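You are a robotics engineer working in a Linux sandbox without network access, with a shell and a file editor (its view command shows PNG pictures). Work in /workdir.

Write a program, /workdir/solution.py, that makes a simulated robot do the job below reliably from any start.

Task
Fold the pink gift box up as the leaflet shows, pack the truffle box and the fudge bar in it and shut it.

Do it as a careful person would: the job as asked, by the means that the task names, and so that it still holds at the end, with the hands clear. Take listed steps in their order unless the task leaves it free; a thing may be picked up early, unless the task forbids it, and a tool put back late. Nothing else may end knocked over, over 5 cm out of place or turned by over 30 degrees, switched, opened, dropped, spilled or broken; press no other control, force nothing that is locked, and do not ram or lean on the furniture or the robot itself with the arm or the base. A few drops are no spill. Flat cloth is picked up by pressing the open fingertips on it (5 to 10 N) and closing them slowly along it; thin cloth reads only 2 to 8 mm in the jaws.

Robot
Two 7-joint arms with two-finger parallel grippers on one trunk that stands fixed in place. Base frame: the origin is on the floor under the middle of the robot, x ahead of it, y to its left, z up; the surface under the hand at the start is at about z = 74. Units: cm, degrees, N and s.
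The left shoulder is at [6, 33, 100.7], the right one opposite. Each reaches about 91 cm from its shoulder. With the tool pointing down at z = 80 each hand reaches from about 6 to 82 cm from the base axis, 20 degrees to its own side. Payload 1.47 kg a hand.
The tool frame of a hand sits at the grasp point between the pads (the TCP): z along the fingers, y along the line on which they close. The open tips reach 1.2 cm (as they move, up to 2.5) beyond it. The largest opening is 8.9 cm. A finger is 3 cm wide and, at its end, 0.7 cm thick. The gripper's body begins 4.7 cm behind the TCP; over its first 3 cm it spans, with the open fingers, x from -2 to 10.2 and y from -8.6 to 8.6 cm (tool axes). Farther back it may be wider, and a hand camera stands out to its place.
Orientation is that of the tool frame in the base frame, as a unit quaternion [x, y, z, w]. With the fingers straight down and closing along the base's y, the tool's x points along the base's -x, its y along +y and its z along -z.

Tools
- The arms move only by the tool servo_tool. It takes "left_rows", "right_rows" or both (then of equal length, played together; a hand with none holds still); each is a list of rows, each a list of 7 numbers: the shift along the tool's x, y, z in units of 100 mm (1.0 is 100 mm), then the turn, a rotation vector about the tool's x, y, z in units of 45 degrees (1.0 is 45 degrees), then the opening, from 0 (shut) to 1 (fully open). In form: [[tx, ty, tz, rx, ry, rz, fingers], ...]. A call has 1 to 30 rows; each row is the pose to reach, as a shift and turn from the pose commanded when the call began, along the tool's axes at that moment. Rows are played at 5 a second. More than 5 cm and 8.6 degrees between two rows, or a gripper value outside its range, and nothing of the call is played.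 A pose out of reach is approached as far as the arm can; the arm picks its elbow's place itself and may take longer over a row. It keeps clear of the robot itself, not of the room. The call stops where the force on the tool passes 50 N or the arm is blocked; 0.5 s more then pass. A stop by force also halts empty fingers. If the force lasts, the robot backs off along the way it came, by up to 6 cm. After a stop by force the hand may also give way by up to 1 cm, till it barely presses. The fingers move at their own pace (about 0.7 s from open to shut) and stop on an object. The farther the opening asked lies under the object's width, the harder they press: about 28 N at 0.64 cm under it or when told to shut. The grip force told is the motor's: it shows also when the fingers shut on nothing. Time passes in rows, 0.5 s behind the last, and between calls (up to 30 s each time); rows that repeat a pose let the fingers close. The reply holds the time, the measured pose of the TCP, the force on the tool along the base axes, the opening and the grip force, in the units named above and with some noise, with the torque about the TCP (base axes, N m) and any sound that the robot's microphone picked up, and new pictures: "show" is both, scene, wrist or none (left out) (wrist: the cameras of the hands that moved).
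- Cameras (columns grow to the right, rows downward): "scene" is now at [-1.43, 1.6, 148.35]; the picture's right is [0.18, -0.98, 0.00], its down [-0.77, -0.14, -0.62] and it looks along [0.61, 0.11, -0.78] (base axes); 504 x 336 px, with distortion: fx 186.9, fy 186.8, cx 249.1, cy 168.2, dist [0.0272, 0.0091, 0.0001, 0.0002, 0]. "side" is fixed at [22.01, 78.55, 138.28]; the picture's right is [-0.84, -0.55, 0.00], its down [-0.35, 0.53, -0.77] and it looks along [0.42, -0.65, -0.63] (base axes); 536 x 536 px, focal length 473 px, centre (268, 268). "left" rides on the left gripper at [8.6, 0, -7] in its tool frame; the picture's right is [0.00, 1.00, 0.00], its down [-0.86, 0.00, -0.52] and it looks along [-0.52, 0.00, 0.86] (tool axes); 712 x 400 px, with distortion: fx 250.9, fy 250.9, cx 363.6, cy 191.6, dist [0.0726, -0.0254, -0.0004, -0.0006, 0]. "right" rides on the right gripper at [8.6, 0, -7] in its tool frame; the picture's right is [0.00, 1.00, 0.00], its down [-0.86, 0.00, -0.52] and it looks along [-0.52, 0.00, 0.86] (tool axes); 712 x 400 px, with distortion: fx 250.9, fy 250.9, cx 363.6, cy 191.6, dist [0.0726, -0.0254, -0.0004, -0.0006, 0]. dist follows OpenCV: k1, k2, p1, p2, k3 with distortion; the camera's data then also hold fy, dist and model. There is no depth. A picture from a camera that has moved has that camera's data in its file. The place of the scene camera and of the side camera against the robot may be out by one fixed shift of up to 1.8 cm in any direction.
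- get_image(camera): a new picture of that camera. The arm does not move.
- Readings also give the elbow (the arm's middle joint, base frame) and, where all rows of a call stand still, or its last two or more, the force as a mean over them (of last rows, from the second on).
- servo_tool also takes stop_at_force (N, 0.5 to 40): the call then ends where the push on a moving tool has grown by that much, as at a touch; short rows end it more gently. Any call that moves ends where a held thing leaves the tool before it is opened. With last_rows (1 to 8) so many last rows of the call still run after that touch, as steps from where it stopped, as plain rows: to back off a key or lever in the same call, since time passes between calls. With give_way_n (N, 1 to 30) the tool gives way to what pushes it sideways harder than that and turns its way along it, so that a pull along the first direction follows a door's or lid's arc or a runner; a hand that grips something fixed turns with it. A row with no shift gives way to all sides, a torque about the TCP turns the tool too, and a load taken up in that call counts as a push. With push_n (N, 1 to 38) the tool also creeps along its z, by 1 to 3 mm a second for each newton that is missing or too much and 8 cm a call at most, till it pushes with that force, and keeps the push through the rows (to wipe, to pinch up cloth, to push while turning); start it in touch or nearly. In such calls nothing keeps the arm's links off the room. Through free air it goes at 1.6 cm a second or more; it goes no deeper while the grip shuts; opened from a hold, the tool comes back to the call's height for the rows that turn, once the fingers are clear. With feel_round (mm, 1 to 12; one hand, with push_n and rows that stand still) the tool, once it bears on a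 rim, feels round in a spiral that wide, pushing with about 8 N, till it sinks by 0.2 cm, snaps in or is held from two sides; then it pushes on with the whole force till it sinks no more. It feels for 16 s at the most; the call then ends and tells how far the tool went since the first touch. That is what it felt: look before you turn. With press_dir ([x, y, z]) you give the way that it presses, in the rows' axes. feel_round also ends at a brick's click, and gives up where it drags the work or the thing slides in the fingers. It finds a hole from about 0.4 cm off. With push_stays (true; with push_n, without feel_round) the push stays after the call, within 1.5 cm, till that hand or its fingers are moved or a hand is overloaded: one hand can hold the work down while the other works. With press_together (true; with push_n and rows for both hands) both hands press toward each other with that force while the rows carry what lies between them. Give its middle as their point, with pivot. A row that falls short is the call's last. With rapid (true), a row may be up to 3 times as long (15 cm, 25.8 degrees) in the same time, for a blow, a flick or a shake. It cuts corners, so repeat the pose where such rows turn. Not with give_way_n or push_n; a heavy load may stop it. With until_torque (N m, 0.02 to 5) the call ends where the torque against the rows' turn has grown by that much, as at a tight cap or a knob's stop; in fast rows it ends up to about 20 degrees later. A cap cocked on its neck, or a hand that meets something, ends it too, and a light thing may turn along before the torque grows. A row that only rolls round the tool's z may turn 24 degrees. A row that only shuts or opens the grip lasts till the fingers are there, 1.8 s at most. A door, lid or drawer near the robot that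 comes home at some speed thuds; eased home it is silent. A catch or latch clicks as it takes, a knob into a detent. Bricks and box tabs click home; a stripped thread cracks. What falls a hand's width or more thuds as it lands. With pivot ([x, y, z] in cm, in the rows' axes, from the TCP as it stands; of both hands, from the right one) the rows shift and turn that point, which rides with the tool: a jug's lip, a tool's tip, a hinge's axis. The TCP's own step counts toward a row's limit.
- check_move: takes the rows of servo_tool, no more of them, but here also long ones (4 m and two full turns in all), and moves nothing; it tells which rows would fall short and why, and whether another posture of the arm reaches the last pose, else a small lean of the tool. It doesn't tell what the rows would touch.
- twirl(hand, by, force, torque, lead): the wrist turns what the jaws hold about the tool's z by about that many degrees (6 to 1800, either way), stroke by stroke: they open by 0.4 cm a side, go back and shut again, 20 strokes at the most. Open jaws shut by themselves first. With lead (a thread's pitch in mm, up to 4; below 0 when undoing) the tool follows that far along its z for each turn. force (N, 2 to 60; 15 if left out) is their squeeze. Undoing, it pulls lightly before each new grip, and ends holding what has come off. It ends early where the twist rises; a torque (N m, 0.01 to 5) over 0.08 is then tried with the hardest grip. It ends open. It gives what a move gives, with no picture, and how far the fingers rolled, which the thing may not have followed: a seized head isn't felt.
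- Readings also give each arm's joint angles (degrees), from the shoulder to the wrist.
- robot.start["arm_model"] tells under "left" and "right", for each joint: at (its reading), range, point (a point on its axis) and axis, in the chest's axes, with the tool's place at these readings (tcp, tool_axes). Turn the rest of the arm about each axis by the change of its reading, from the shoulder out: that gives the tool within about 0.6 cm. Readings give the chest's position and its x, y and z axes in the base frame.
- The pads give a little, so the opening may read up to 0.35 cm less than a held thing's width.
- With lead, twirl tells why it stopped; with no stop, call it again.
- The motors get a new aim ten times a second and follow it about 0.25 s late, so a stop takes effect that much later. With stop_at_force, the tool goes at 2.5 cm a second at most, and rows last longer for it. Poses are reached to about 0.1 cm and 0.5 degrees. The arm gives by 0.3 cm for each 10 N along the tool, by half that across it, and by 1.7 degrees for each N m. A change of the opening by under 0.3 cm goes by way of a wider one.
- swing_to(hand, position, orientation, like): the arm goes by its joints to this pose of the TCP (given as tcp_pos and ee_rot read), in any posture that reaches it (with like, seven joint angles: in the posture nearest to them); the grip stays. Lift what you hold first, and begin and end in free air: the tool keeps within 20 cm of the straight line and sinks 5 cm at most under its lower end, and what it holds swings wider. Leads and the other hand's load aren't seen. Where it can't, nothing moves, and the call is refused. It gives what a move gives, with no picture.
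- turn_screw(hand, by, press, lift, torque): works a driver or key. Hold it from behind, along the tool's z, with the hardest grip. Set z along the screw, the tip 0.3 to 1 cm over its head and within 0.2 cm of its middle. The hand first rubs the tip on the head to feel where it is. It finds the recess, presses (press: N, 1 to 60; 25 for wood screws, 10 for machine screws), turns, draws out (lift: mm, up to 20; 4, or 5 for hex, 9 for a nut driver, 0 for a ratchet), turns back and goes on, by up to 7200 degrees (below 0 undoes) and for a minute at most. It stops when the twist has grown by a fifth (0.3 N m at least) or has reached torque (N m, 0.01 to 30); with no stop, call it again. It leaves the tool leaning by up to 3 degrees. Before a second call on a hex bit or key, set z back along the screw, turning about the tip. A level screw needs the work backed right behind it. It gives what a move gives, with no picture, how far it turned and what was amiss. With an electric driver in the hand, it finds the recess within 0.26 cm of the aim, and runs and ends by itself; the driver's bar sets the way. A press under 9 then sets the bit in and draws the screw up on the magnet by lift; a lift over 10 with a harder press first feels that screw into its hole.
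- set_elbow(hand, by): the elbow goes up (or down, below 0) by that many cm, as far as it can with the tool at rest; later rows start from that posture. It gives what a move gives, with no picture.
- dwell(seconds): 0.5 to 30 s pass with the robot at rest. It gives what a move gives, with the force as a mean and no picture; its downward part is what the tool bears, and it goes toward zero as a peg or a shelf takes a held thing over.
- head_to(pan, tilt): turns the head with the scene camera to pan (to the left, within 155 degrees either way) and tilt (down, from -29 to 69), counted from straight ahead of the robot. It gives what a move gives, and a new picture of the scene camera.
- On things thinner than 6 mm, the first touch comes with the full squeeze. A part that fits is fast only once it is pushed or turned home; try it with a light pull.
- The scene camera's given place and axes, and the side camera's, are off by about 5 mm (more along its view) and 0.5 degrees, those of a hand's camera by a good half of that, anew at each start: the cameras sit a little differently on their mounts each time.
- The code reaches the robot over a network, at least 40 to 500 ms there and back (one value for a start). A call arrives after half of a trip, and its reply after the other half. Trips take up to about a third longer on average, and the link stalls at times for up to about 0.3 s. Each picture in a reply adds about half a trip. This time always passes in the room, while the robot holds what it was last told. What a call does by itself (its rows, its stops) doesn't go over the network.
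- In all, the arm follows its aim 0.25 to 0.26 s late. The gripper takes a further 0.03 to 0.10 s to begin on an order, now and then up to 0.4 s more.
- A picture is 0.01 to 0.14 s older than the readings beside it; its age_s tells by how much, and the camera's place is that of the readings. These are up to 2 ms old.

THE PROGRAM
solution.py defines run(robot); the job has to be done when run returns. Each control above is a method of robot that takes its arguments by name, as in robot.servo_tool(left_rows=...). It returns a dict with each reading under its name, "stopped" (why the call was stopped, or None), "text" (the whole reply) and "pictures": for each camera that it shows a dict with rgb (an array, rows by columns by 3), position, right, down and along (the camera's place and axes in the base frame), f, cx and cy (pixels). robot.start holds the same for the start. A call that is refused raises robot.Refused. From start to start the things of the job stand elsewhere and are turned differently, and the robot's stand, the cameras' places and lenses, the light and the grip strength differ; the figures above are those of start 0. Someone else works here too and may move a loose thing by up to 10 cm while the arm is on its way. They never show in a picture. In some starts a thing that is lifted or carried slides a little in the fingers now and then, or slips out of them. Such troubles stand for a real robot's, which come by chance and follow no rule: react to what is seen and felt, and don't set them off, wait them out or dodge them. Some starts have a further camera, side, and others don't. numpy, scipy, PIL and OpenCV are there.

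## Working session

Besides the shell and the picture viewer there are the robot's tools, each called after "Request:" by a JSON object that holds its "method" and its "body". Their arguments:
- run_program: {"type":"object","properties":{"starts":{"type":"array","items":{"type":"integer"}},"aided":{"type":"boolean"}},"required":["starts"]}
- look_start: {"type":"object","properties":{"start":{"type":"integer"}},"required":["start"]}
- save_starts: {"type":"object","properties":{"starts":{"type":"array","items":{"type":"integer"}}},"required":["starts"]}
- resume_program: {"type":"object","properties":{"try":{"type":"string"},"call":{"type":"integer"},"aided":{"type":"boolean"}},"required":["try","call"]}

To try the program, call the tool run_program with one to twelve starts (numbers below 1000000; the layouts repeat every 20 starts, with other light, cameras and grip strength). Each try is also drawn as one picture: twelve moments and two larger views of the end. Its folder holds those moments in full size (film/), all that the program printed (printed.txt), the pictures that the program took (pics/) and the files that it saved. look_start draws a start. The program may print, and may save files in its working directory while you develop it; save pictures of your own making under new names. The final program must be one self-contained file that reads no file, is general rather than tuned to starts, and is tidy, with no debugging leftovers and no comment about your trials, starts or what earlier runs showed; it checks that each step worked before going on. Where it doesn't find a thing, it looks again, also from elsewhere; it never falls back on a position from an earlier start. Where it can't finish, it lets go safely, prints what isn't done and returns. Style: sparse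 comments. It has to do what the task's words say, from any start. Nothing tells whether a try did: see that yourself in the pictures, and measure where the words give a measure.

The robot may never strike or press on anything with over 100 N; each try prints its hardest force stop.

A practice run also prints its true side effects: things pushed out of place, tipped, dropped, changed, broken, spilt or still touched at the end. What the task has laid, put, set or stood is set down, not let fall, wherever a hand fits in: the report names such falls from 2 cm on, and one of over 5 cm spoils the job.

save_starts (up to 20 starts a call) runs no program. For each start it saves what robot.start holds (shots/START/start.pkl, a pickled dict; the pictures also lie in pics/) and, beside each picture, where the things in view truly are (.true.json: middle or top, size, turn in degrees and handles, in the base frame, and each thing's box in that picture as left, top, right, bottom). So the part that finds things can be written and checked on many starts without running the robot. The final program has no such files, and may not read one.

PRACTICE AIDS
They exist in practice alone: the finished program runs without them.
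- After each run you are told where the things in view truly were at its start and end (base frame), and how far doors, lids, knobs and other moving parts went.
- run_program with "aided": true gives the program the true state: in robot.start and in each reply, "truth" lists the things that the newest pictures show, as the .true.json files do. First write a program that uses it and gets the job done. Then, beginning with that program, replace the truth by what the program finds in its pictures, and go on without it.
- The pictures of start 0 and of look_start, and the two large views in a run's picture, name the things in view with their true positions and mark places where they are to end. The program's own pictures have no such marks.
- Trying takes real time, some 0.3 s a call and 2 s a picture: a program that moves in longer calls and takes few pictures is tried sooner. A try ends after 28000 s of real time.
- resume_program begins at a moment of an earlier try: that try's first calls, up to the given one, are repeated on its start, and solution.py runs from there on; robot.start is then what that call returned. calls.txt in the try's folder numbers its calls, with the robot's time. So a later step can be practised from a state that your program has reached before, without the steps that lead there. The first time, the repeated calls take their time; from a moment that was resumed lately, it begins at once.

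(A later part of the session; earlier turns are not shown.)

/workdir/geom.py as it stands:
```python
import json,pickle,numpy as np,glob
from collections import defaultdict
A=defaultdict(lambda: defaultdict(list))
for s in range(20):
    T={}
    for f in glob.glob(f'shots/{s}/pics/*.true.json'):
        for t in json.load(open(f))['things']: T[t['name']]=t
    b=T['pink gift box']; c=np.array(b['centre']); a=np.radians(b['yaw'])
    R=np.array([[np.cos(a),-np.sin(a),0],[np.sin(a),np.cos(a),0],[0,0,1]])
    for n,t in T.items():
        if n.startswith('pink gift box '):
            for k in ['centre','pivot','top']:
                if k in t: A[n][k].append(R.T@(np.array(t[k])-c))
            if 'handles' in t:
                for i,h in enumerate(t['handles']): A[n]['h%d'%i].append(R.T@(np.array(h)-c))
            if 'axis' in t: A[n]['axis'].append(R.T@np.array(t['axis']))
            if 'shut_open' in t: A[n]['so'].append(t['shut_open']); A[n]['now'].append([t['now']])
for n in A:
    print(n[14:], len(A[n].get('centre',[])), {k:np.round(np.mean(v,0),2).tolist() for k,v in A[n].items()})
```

```bash
cd /workdir/dev && ls -la && wc -l *.py && cat build.sh && cat base.py kin.py motion.py
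```

```text
total 156
drwxr-xr-x 3 agent agent  4096 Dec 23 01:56 .
drwxr-xr-x 8 agent agent  4096 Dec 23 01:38 ..
-rw-r--r-- 1 agent agent  5334 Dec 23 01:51 aid.py
-rw-r--r-- 1 agent agent  2134 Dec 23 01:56 base.py
-rwxr-xr-x 1 agent agent   127 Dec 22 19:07 build.sh
-rw-r--r-- 1 agent agent  3810 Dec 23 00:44 clear.py
-rw-r--r-- 1 agent agent 10054 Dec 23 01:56 eyes.py
-rw-r--r-- 1 agent agent  5240 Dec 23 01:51 geom.py
-rw-r--r-- 1 agent agent  2834 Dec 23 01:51 kin.py
-rwxr-xr-x 1 agent agent   164 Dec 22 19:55 lg
-rw-r--r-- 1 agent agent  2319 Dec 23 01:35 lid.py
-rw-r--r-- 1 agent agent  5141 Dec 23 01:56 motion.py
drwxr-xr-x 2 agent agent  4096 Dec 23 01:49 old
-rw-r--r-- 1 agent agent  2285 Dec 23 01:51 pack.py
-rw-r--r-- 1 agent agent   890 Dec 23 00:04 pic.py
-rw-r--r-- 1 agent agent 11234 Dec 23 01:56 sides.py
-rw-r--r-- 1 agent agent   996 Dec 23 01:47 t3.py
-rw-r--r-- 1 agent agent  1053 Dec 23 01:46 t4.py
-rw-r--r-- 1 agent agent  1363 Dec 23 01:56 t5.py
-rw-r--r-- 1 agent agent  4182 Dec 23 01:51 table.py
-rw-r--r-- 1 agent agent  1194 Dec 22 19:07 tools.py
-rw-r--r-- 1 agent agent   876 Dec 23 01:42 vt.py
-rw-r--r-- 1 agent agent  9212 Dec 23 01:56 walls.py
-rw-r--r-- 1 agent agent  6774 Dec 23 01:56 work.py
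-rw-r--r-- 1 agent agent  1485 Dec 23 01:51 x1.py
  125 aid.py
   62 base.py
   67 clear.py
  207 eyes.py
  137 geom.py
   57 kin.py
   54 lid.py
  118 motion.py
   52 pack.py
   17 pic.py
  246 sides.py
   18 t3.py
   17 t4.py
   23 t5.py
   80 table.py
   25 tools.py
   14 vt.py
  191 walls.py
  140 work.py
   32 x1.py
 1682 total
#!/bin/bash
cd /workdir/dev; cat "$@" > ../solution.py; python3 -c "import ast;ast.parse(open('/workdir/solution.py').read())"
import re
from contextlib import contextmanager, suppress
from itertools import product
import numpy as np
import cv2
from scipy.spatial.transform import Rotation as Rot

HANDS = ("left", "right")
MAX_OPEN = 8.9
UP = np.array([0.0, 0.0, 1.0])


def unit(v):
    v = np.asarray(v, float)
    return v / np.linalg.norm(v)


def rot(axis, deg):
    return cv2.Rodrigues(unit(axis) * np.radians(deg))[0]


def frame(z, x=None, y=None):
    z = unit(z)
    if x is not None:
        x = unit(np.asarray(x, float) - z * np.dot(x, z))
        return np.column_stack([x, np.cross(z, x), z])
    y = unit(np.asarray(y, float) - z * np.dot(y, z))
    return np.column_stack([np.cross(y, z), y, z])


def angle_between(Ra, Rb):
    return np.degrees(np.linalg.norm(Rot.from_matrix(Ra.T @ Rb).as_rotvec()))


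class Camera:
    def __init__(self, pic):
        self.rgb = pic.get("rgb")
        self.pos = np.array(pic["position"], float)
        self.R = np.column_stack([pic["right"], pic["down"], pic["along"]]).astype(float)
        self.K = np.array([[pic["f"], 0, pic["cx"]], [0, pic.get("fy", pic["f"]), pic["cy"]], [0, 0, 1.0]])
        self.dist = np.array(pic.get("dist", np.zeros(5)), float)

    def project(self, pts):
        q = (np.asarray(pts, float) - self.pos) @ self.R
        depth = q[..., 2]
        x, y = q[..., 0] / np.maximum(depth, 1e-3), q[..., 1] / np.maximum(depth, 1e-3)
        r2 = np.minimum(x * x + y * y, 3.2)
        k1, k2, p1, p2, k3 = self.dist
        g = 1 + r2 * (k1 + r2 * (k2 + r2 * k3))
        xd = x * g + 2 * p1 * x * y + p2 * (r2 + 2 * x * x)
        yd = y * g + p1 * (r2 + 2 * y * y) + 2 * p2 * x * y
        uv = np.stack([self.K[0, 0] * xd + self.K[0, 2], self.K[1, 1] * yd + self.K[1, 2]], -1)
        return np.where(depth[..., None] > 1.0, uv, -1e4)

    def rays(self, uv):
        uv = np.asarray(uv, float).reshape(-1, 1, 2)
        n = cv2.undistortPoints(uv, self.K, self.dist).reshape(-1, 2)
        return np.column_stack([n, np.ones(len(n))]) @ self.R.T

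    def on_plane(self, uv, z):
        d = self.rays(uv)
        return self.pos + d * ((z - self.pos[2]) / d[:, 2])[:, None]


POSTURE = np.array([0, 0.3, 1.0, 0, 0.3, 0, 0])


class Chain:
    def __init__(self, start, hand):
        m = start["arm_model"][hand]
        o, C = np.array(start["chest position"], float), np.array(start["chest axes"], float).T
        self.q0 = np.radians(m["at"])
        self.lo, self.hi = np.radians(m["range"]).T
        self.points = o + np.array(m["point"]) @ C.T
        self.axes = np.array([unit(a) for a in m["axis"]]) @ C.T
        self.tcp = o + C @ np.array(m["tcp"])
        self.tool = Rot.from_matrix(C @ np.array(m["tool_axes"]).T).as_matrix()
        self.shoulder = self.points[0]

    def forward(self, q):
        turns = Rot.from_rotvec(self.axes * (q - self.q0)[:, None]).as_matrix()
        R, t = np.eye(3), np.zeros(3)
        points, axes = np.empty((7, 3)), np.empty((7, 3))
        for i in range(7):
            points[i], axes[i] = R @ self.points[i] + t, R @ self.axes[i]
            R = R @ turns[i]
            t = points[i] - R @ self.points[i]
        p = R @ self.tcp + t
        return p, R @ self.tool, np.vstack([np.cross(axes, p - points).T, axes.T]), points

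    def solve(self, pose, q, steps=40):
        q = np.array(q, float)
        mid, half = (self.lo + self.hi) / 2, (self.hi - self.lo) / 2
        scale = np.array([1, 1, 1, 20, 20, 20.0])
        for _ in range(steps):
            p, R, J, _ = self.forward(q)
            err = np.r_[pose.p - p, Rot.from_matrix(pose.R @ R.T).as_rotvec()] * scale
            J = J * scale[:, None]
            inverse = J.T @ np.linalg.inv(J @ J.T + 0.5 * np.eye(6))
            slope = POSTURE * q + 3 * ((q - mid) / half) ** 9 / half
            step = inverse @ (err * min(1.0, 12 / max(np.linalg.norm(err), 1e-9))) - 0.25 * (slope - np.linalg.pinv(J) @ (J @ slope))
            q = np.clip(q + np.clip(step, -0.4, 0.4), self.lo, self.hi)
        p, R, _, _ = self.forward(q)
        miss = np.linalg.norm(pose.p - p) + angle_between(R, pose.R) / 3
        return q, miss, float(POSTURE @ q ** 2 / 2 + 0.3 * np.sum(((q - mid) / half) ** 10))

    def posture(self, pose):
        d = pose.p - 25 * pose.R[:, 2] - self.shoulder
        first = np.arctan2(d[1], d[0]) * np.sign(self.axes[0][2])
        found = [self.solve(pose, np.r_[first, np.radians([25, 0, 110, 0, 50, roll])]) for roll in (-110, 0, 110)]
        return min(found, key=lambda f: 10 * max(f[1] - 0.1, 0) + f[2])

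    def strain(self, points, along):
        """By how much the wrist is too far out or too near the robot, with the tool at these points."""
        wrist = points - 24.7 * along
        d = wrist - self.shoulder
        far = np.hypot(d @ along, np.linalg.norm(np.cross(d, along), axis=-1) - 7.6)
        near = np.minimum(np.linalg.norm(d[:, :2], axis=1), wrist[:, 0] + 2)
        return np.maximum(0, far - 58) ** 2 / 8 + np.maximum(0, 27 - near) / 2


class Stop(Exception):
    pass


class Pose:
    def __init__(self, p, R, w):
        self.p, self.R, self.w = np.array(p, float), np.array(R, float), float(w)

    def but(self, p=None, R=None, w=None):
        return Pose(self.p if p is None else p, self.R if R is None else R, self.w if w is None else w)

    def moved(self, d):
        return self.but(p=self.p + np.asarray(d, float))

    def back(self, cm):
        return self.moved(-cm * self.R[:, 2])

    def towards(self, other, s):
        turn = Rot.from_matrix(self.R.T @ other.R).as_rotvec()
        return Pose(self.p + s * (other.p - self.p), self.R @ Rot.from_rotvec(s * turn).as_matrix(),
                    self.w + s * (other.w - self.w))


class Arms:
    def __init__(self, robot):
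        self.robot, self.last, self.clicks = robot, robot.start, 0
        self.chain = {h: Chain(robot.start, h) for h in HANDS}
        self.aim = {h: self.pose(h) for h in HANDS}

    def pose(self, h):
        r = self.last
        return Pose(r[h + "_tcp_pos"], Rot.from_quat(r[h + "_ee_rot"]).as_matrix(), r[h + "_gripper_width"])

    def width(self, h):
        return self.last[h + "_gripper_width"]

    def force(self, h):
        return np.array(self.last.get(h + "_mean force", self.last[h + "_wrist_force"]), float)

    def joints(self, h):
        return np.array(self.last[h + "_joint angles"], float)

    def resync(self, h):
        self.aim[h] = self.pose(h).but(w=self.aim[h].w)

    def rows(self, h, poses):
        a = self.aim[h]
        return [[*map(float, a.R.T @ (q.p - a.p) / 10),
                 *map(float, np.degrees(Rot.from_matrix(a.R.T @ q.R).as_rotvec()) / 45),
                 float(np.clip(q.w / MAX_OPEN, 0, 1))] for q in poses]

    def densify(self, paths, cm, deg):
        n = max(len(v) for v in paths.values())
        paths = {h: list(v) + [v[-1]] * (n - len(v)) for h, v in paths.items()}
        out = {h: [] for h in paths}
        prev = {h: self.aim[h] for h in paths}
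        for i in range(n):
            parts = max(max(np.linalg.norm(v[i].p - prev[h].p) / cm, angle_between(prev[h].R, v[i].R) / deg)
                        for h, v in paths.items())
            parts = max(1, int(np.ceil(parts - 1e-6)))
            for h, v in paths.items():
                out[h] += [prev[h].towards(v[i], (k + 1) / parts) for k in range(parts)]
                prev[h] = v[i]
        return out

    def play(self, paths, **options):
        self.last = self.robot.servo_tool(**{h + "_rows": self.rows(h, v) for h, v in paths.items()}, **options)
        self.aim.update({h: v[-1] for h, v in paths.items()})
        self.clicks += str(self.last.get("heard", "")).count("click")

    def go(self, paths, cm=4.5, deg=8.0, carrying=False, **options):
        """Follow the paths; False where the move was stopped or fell short."""
        dense = self.densify({h: [v] if isinstance(v, Pose) else v for h, v in paths.items()}, cm, deg)
        while len(next(iter(dense.values()))):
            n = min(30, len(next(iter(dense.values()))))
            while n > 1 and any(angle_between(self.aim[h].R, q.R) > 150 for h, v in dense.items() for q in v[:n]):
                n -= 1
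            self.play({h: v[:n] for h, v in dense.items()}, **options)
            stopped = self.last["stopped"] or ""
            short = [h for h in dense if h + " hand out of reach" in self.last["text"]
                     and np.linalg.norm(self.pose(h).p - self.aim[h].p) + angle_between(self.pose(h).R, self.aim[h].R) / 4 > 1.2]
            for h in dense if stopped else short:
                self.resync(h)
            row = re.search(r"row (\d+)", stopped)
            if "held thing left" in stopped and row and not carrying:
                n = int(row.group(1))
                dense = self.densify({h: v[n:] or v[-1:] for h, v in dense.items()}, cm, deg)
            elif stopped or short:
                return False
            else:
                dense = {h: v[n:] for h, v in dense.items()}
        return True

    def must(self, paths, **options):
        if not self.go(paths, **options):
            raise Stop(f"the {' or '.join(paths)} hand was held up")

    def swing(self, h, pose):
        goal = dict(hand=h, position=pose.p.tolist(), orientation=Rot.from_matrix(pose.R).as_quat().tolist())
        for wish in (dict(like=np.degrees(self.chain[h].posture(pose)[0]).tolist()), {}):
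            with suppress(self.robot.Refused):
                self.last = self.robot.swing_to(**goal, **wish)
                self.aim[h] = pose.but(w=self.aim[h].w)
                if self.last["stopped"]:
                    self.resync(h)
                break
        self.must({h: [pose] * 2})

    def travel(self, h, pose):
        """Through free air: straight where the arm's posture stays much the same, else by its joints."""
        if not self.awkward(h, pose) and self.go({h: [pose] * 2}, cm=4.8, deg=8.4) and not self.awkward(h, pose, 35):
            return
        self.swing(h, pose)

    def awkward(self, h, pose, most=110):
        return np.abs(np.degrees(self.chain[h].posture(pose)[0]) - self.joints(h)).max() > most
```

```bash
cd /workdir/dev && cat geom.py eyes.py
```

```text
# The blank in its own frame: u along the box, v toward the lid, z up from the table.
CARD = 0.3
HALF_U, HALF_V, WALL = 10.83, 6.65, 6.3
EAR_U, ROLL_U, SIDE_END, TAB_END = 10.49, 17.13, 23.9, 24.1
LID_V, LID_U, TUCK_V, TUCK_END = 12.96, 9.68, 25.88, 31.5
SIGN = {"left": -1, "right": 1}


def make_panels():
    """name: (parent, a point on its crease, the way it points when flat, outline)"""
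    def rect(u0, u1, v0, v1):
        return [(u0, v0), (u1, v0), (u1, v1), (u0, v1)]

    def both(half):
        return half + [(-u, v) for u, v in half[::-1]]

    panels = {
        "base": (None, None, None, rect(-HALF_U, HALF_U, -HALF_V, HALF_V)),
        "front": ("base", (0, -HALF_V), (0, -1), both([(EAR_U, -HALF_V), (EAR_U, -LID_V), (1, -LID_V), (0.7, -12.25), (0.05, -11.96)])),
        "back": ("base", (0, HALF_V), (0, 1), rect(-EAR_U, EAR_U, HALF_V, LID_V)),
        "lid": ("back", (0, LID_V), (0, 1), rect(-LID_U, LID_U, LID_V, TUCK_V)),
        "tuck": ("lid", (0, TUCK_V), (0, 1), both([(9.2, TUCK_V), (9.2, 29.3), (8.9, 30.4), (8.1, 31.2), (7, TUCK_END)])),
    }
    ear = [(EAR_U, 6.85), (16.8, 6.85), (16.8, 11.1), (14.2, 12.5), (EAR_U, 12.7)]
    wing = [(LID_U, 13.05), (11, 13.4), (12.5, 14.8), (14, 17), (15, 18.7), (15, 23.2), (LID_U, 25.1)]
    for side, s in SIGN.items():
        parts = {"outer": ("base", HALF_U, 0, rect(HALF_U, ROLL_U, -6.75, 6.75)),
                 "top": (side + " outer", ROLL_U, 0, rect(ROLL_U, 17.8, -6.35, 6.35)),
                 "inner": (side + " top", 17.8, 0, [(17.8, -6.35), (SIDE_END, -6.1), (SIDE_END, 6.1), (17.8, 6.35)]),
                 "front ear": ("front", EAR_U, -HALF_V, [(u, -v) for u, v in ear]),
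                 "back ear": ("back", EAR_U, HALF_V, ear),
                 "wing": ("lid", LID_U, LID_V, wing)}
        for name, (parent, u0, v0, outline) in parts.items():
            panels[side + " " + name] = (parent, (s * u0, v0), (s, 0), [(s * u, v) for u, v in outline])
    return panels


PANELS = make_panels()


def flat(uv, z=CARD / 2):
    uv = np.asarray(uv, float)
    return np.concatenate([uv, np.full(uv.shape[:-1] + (1,), z)], -1)


class Crease:
    def __init__(self, o, out, inward):
        self.o, self.out, self.inward = o, out, inward
        self.axis = np.cross(out, inward)

    def along(self, deg):
        return self.out * np.cos(np.radians(deg)) + self.inward * np.sin(np.radians(deg))

    def at(self, deg, r):
        return self.o + r * self.along(deg)


class Box:
    def __init__(self, x, y, z, yaw, angles=None):
        self.o, self.yaw, self.R = np.array([x, y, z], float), float(yaw), rot(UP, yaw)
        self.angles = dict(angles or {})

    def __getitem__(self, name):
        return self.angles.get(name, 0.0)

    def at(self, p):
        return self.o + np.asarray(p, float) @ self.R.T

    def local(self, p):
        return (np.asarray(p, float) - self.o) @ self.R

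    def folded(self, **angles):
        return Box(*self.o, self.yaw, {**self.angles, **angles})

    def placing(self, name):
        """Rotation and shift that take the flat panel to where it is, in the box's frame."""
        parent, point, out, _ = PANELS[name]
        if parent is None:
            return np.eye(3), np.zeros(3)
        R, t = self.placing(parent)
        turn = rot(np.cross(flat(out, 0), UP), self[name])
        return R @ turn, t + R @ (flat(point) - turn @ flat(point))

    def crease(self, name, through=None):
        parent, point, out, _ = PANELS[name]
        R, t = self.placing(parent)
        return Crease(R @ flat(point if through is None else through) + t, R @ flat(out, 0), R @ UP)

    def pose(self, local):
        return Pose(self.at(local.p), self.R @ local.R, local.w)


PAD_HALF, PAD_THICK = 1.5, 0.7


def reach(w):
    return float(np.interp(w, [0, 2, 4, 6, 7.5, 8.9], [2.55, 2.53, 2.42, 2.1, 1.75, 1.25]))


def leaning(toward, deg, roll=0.0):
    """Tool pointing down with the hand leaning toward a side, the camera on its upper side."""
    t = unit([toward[0], toward[1], 0])
    return rot(np.cross(UP, t), deg) @ frame(-UP, x=-t) @ rot(UP, roll)


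def finger_at(point, R, w=0.0, x=0.0, y=0.0, up=0.0):
    """Pose that puts a point of the fingers, counted from the middle of their ends, at a place."""
    return Pose(np.asarray(point, float) - R @ [x, y, reach(w) - up], R, w)


def finger_corners(w):
    ends = [(x * PAD_HALF, y * (w / 2 + PAD_THICK), 0.0) for x in (-1, 1) for y in (-1, 1)]
    return np.array(ends + [(x * 1.1, y * (w / 2 + 1.35), -1.0) for x in (-1, 1) for y in (-1, 1)])


def touching(point, normal, R, w=0.0):
    """Pose in which the fingers touch a plane at a point, pressing along its normal."""
    corners = finger_corners(w) @ R.T
    lead = corners @ normal
    weight = np.exp((lead - lead.max()) / 0.25)
    contact = weight @ corners / weight.sum()
    return finger_at(np.asarray(point, float) - contact - normal * (lead.max() - contact @ normal), R, w)


def pushing(crease, deg, r, R, w=0.0):
    normal = crease.along(deg + 90)
    return touching(crease.at(deg, r) - normal * CARD / 2, normal, R, w)


def wrapped(deg):
    return (deg + 180) % 360 - 180


def steps(a, b, most=8.0):
    return np.linspace(a, b, int(np.ceil(abs(b - a) / most)) + 1)


NAMES = list(PANELS)
SWEEP = {"front": (0, 100), "back": (0, 95), "ear": (-60, 100), "outer": (0, 95), "top": (0, 90), "inner": (0, 100),
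         "lid": (-5, 90), "tuck": (0, 105), "wing": (0, 95)}
MAP_CORNER, MAP_STEP = np.array([-25.0, -14.0]), 0.05


def carried_by(name):
    """The panel and all that hang on it."""
    return [name] + [n for child in NAMES if PANELS[child][0] == name for n in carried_by(child)]


def draw_blank():
    labels = np.full((930, 1000), -1, np.int16)
    for i, name in enumerate(NAMES):
        cv2.fillPoly(labels, [np.round((np.array(PANELS[name][3]) - MAP_CORNER) / MAP_STEP).astype(np.int32)], i)
    return labels


LABELS = draw_blank()
MOVES = {name: np.isin(NAMES, carried_by(name)) for name in NAMES}


def label_at(uv):
    cell = np.clip(np.round((uv - MAP_CORNER) / MAP_STEP), 0, np.array(LABELS.shape[::-1]) - 1).astype(int)
    return LABELS[cell[..., 1], cell[..., 0]]


def sample_outlines():
    rows = []
    for i, name in enumerate(NAMES):
        shape = np.array(PANELS[name][3], float)
        for a, b in zip(shape, np.roll(shape, -1, 0)):
            n = int(round(np.linalg.norm(b - a) / 0.9))
            rows += [(i, *(a + (b - a) * (k + 0.5) / n), z, *unit(b - a), 0) for k in range(n) for z in (0, CARD)]
    rows = np.array(rows)
    return rows[:, 0].astype(int), rows[:, 1:4], rows[:, 4:]


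EDGE_PANEL, EDGE_POINT, EDGE_WAY = sample_outlines()
FACE_POINT = flat([p for p in product(np.arange(-23, 24, 2.3), np.arange(-12, 31, 2.3)) if label_at(np.array(p)) >= 0])
FACE_PANEL = label_at(FACE_POINT[:, :2])


def placed(box):
    R, t = map(np.array, zip(*[box.placing(name) for name in NAMES]))
    return box.R @ R, box.at(t)


def first_hit(R, t, origin, rays):
    """How far each ray goes to the card, and whether it ends on a face rather than a cut edge."""
    o, d = np.einsum("pji,pj->pi", R, origin - t)[:, None], rays @ R
    near = np.where(o[..., 2] > CARD / 2, CARD, 0.0)
    depths = []
    for z in (near, CARD / 2, CARD - near):
        s = (z - o[..., 2]) / np.where(np.abs(d[..., 2]) > 1e-6, d[..., 2], 1e-6)
        hit = label_at(o[..., :2] + s[..., None] * d[..., :2]) == np.arange(len(NAMES))[:, None]
        depths.append(np.where(hit & (s > 0), s, np.inf).min(0))
    depth = np.min(depths, 0)
    return depth, depths[0] < depth + 0.6


def sample(image, uv, border=0.0):
    flat_uv = np.asarray(uv, np.float32).reshape(-1, 2)
    padded = np.pad(flat_uv, ((0, 1000 - len(flat_uv) % 1000), (0, 0))).reshape(-1, 1000, 2)
    values = cv2.remap(image, padded, None, cv2.INTER_LINEAR, borderValue=border)
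    return values.reshape(-1, *image.shape[2:])[:len(flat_uv)].reshape(*np.shape(uv)[:-1], *image.shape[2:])


def between(value, low, high, soft):
    return np.clip(np.minimum(value - low, high - value) / soft + 0.5, 0, 1)


class View(Camera):
    """A picture, with how pink and how wooden each pixel is."""

    def __init__(self, name, picture, mount=np.zeros(6), cast=(0.0, 0.0)):
        super().__init__(picture)
        self.name, self.told = name, (self.pos, self.R)
        self.set_mount(mount)
        self.set_cast(cast)

    def set_cast(self, cast):
        light = np.log(cv2.GaussianBlur(self.rgb.astype(np.float32), (0, 0), 0.7) + 6)
        self.red, self.blue = (light[..., k] - light[..., 1] - float(c) for k, c in zip((0, 2), cast))
        self.bright = light[..., 1]
        self.pink = np.clip(0.5 + (self.red + self.blue - 0.11) / 0.3, 0, 1)
        self.wood = between(self.blue, -0.6, -0.22, 0.1) * between(self.red, 0.14, 0.37, 0.05) * (1 - self.pink)
        self.evidence = 1.25 * self.pink - 0.75 * self.wood - 0.25

    def set_mount(self, mount):
        pos, R = self.told
        self.pos, self.R = pos + R @ mount[:3], R @ cv2.Rodrigues(mount[3:])[0]

    def inside(self, uv, margin=3):
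        return ((uv > margin) & (uv < np.array(self.rgb.shape[1::-1]) - 1 - margin)).all(-1)


def find_edges(view, R, t, span, panels=None):
    """Where the card should end in the picture, and how far from there it does (pixels along the normal)."""
    keep = np.ones(len(EDGE_PANEL), bool) if panels is None else panels[EDGE_PANEL]
    panel = EDGE_PANEL[keep]
    points = np.einsum("nij,nj->ni", R[panel], EDGE_POINT[keep]) + t[panel]
    ways = np.einsum("nij,nj->ni", R[panel], EDGE_WAY[keep])
    far = np.linalg.norm(points - view.pos, axis=1)
    rays = (points - view.pos) / far[:, None]
    across = np.cross(rays, ways)
    length = np.linalg.norm(across, axis=1)
    across /= length[:, None] + 1e-9
    uv, pixel = view.project(points), 1 / view.K[0, 0]
    (depth_a, pink_a), (depth_b, pink_b) = [first_hit(R, t, view.pos, rays + s * 0.6 * pixel * across) for s in (-1, 1)]
    use = (pink_a != pink_b) & (np.minimum(depth_a, depth_b) > far - 1.0) & (length > 0.3) & view.inside(uv, 5)
    across *= np.where(pink_a, 1, -1)[:, None]
    panel, points, far, across, uv = panel[use], points[use], far[use], across[use], uv[use]
    step = view.project(points + (far * pixel)[:, None] * across) - uv
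    offsets = np.arange(-span - 1.5, span + 1.6, 0.5)
    profile = sample(view.pink, uv[:, None] + offsets[:, None] * step[:, None], np.nan)
    drop = np.nan_to_num(profile[:, :-4] - profile[:, 4:])
    offsets = offsets[2:-2]
    best = 1 + (drop * np.exp(-0.5 * (offsets / span) ** 2))[:, 1:-1].argmax(1)
    left, peak, right = (drop[np.arange(len(best)), best + k] for k in (-1, 0, 1))
    found = offsets[best] + 0.5 * np.clip((right - left) / np.maximum(2 * (2 * peak - left - right), 1e-3), -1, 1)
    return panel, points, across / (far * pixel)[:, None], found, np.clip((peak - 0.2) / 0.4, 0, 1)


def fit(views, box, free, mounts=None, spans=(12, 9, 6, 4, 3, 2, 2)):
    """Move the box and the free creases (name: doubt in degrees) until the outlines meet the pictures.

    With mounts, also find how the cameras sit."""
    cameras = list(mounts or ())
    doubt = np.array([3, 3, 1e-4, 5, *free.values()]
                     + [d for name in cameras for d in [0.3 if name in HANDS else 1.5] * 3 + [0.008] * 3], float)
    x = np.r_[box.o, box.yaw, [box.angles.get(name, 0.0) for name in free], [m for name in cameras for m in mounts[name]]]
    prior = np.r_[x[:4 + len(free)], np.zeros(6 * len(cameras))]
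    for span in spans:
        R, t = placed(box)
        H, g = np.diag(doubt ** -2), (prior - x) / doubt ** 2
        for view in views:
            panel, points, normal, found, sure = find_edges(view, R, t, span)
            J = np.zeros((len(found), len(x)))
            J[:, :3], J[:, 3] = normal, np.radians(np.cross(points - box.o, normal)[:, 2])
            for k, name in enumerate(free):
                crease = box.crease(name)
                J[:, 4 + k] = MOVES[name][panel] * np.radians(np.cross(points - box.at(crease.o), normal) @ box.R @ crease.axis)
            if view.name in cameras:
                k = 4 + len(free) + 6 * cameras.index(view.name)
                J[:, k:k + 3], J[:, k + 3:k + 6] = -normal @ view.R, -np.cross(points - view.pos, normal) @ view.R
            weight = sure / (1 + (found / (0.35 * span)) ** 2) / 2
            H, g = H + (J.T * weight) @ J, g + (J.T * weight) @ found
        x = x + np.linalg.solve(H, g)
        box = Box(*x[:4], {**box.angles, **dict(zip(free, x[4:]))})
        for k, name in enumerate(cameras):
            mounts[name] = x[4 + len(free) + 6 * k:][:6]
        for view in views:
            if view.name in cameras:
                view.set_mount(mounts[view.name])
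    return box


def support(views, box, name="base"):
    """How many points of the outline of a panel and of those it carries are seen in place, and how many should be."""
    R, t = placed(box)
    edges = [find_edges(view, R, t, 2.5, MOVES[name]) for view in views]
    return sum((sure * (np.abs(found) < 1.8)).sum() for *_, found, sure in edges), sum(len(e[0]) for e in edges)


def search(views, box, reach_cm, reach_deg, step):
    """The place near by at which the box covers the most pink."""
    R, t = placed(box)
    points = np.einsum("nij,nj->ni", R[FACE_PANEL], FACE_POINT) + t[FACE_PANEL] - box.o
    shifts = np.arange(-reach_cm, reach_cm + 0.1, step)
    places = box.o + flat(list(product(shifts, shifts)), 0)
    turns = np.arange(-reach_deg, reach_deg + 0.1, 3 * step)
    score = np.array([sum(sample(v.evidence, v.project(places[:, None] + points @ rot(UP, turn).T)).mean(1) for v in views) for turn in turns])
    i, j = np.unravel_index(score.argmax(), score.shape)
    return Box(*places[j], box.yaw + turns[i], box.angles)


class Judge:
    """Scores guesses about the box by the pink and the wood that they cover, and by the outlines found."""

    def __init__(self, views, box):
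        self.views, self.grids = views, []
        for view in views:
            uv = np.stack(np.meshgrid(*[np.arange(3.0, n, 6) for n in view.rgb.shape[1::-1]]), -1).reshape(-1, 2)
            rays = view.rays(uv)
            near = np.linalg.norm(np.cross(rays, box.at([0, 6, 3]) - view.pos), axis=1) / np.linalg.norm(rays, axis=1) < 29
            self.grids.append((view.pos, rays[near], *(sample(image, uv[near]) for image in (view.evidence, view.pink, view.wood))))

    def covered(self, box):
        R, t = placed(box)
        hits = [np.isfinite(first_hit(R, t, origin, rays)[0]) for origin, rays, *_ in self.grids]
        return np.sum([[values[hit].sum() for values in grid[2:]] for hit, grid in zip(hits, self.grids)], 0)

    def score(self, box, name="base"):
        seen, expected = support(self.views, box, name)
        return self.covered(box)[0] + 1.5 * seen - 0.5 * expected

    def trusts(self, box):
        _, pink, wood = self.covered(box)
        seen, expected = support(self.views, box)
        return wood < 0.04 * pink and seen > max(40, 0.25 * expected)

    def scan(self, box, name):
        trials = [box.folded(**{name: angle}) for angle in steps(*SWEEP[name.split()[-1]], 5)]
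        return max(trials, key=lambda b: self.score(b, name) - 0.05 * abs(b.angles[name] - box.angles.get(name, 0)))
```

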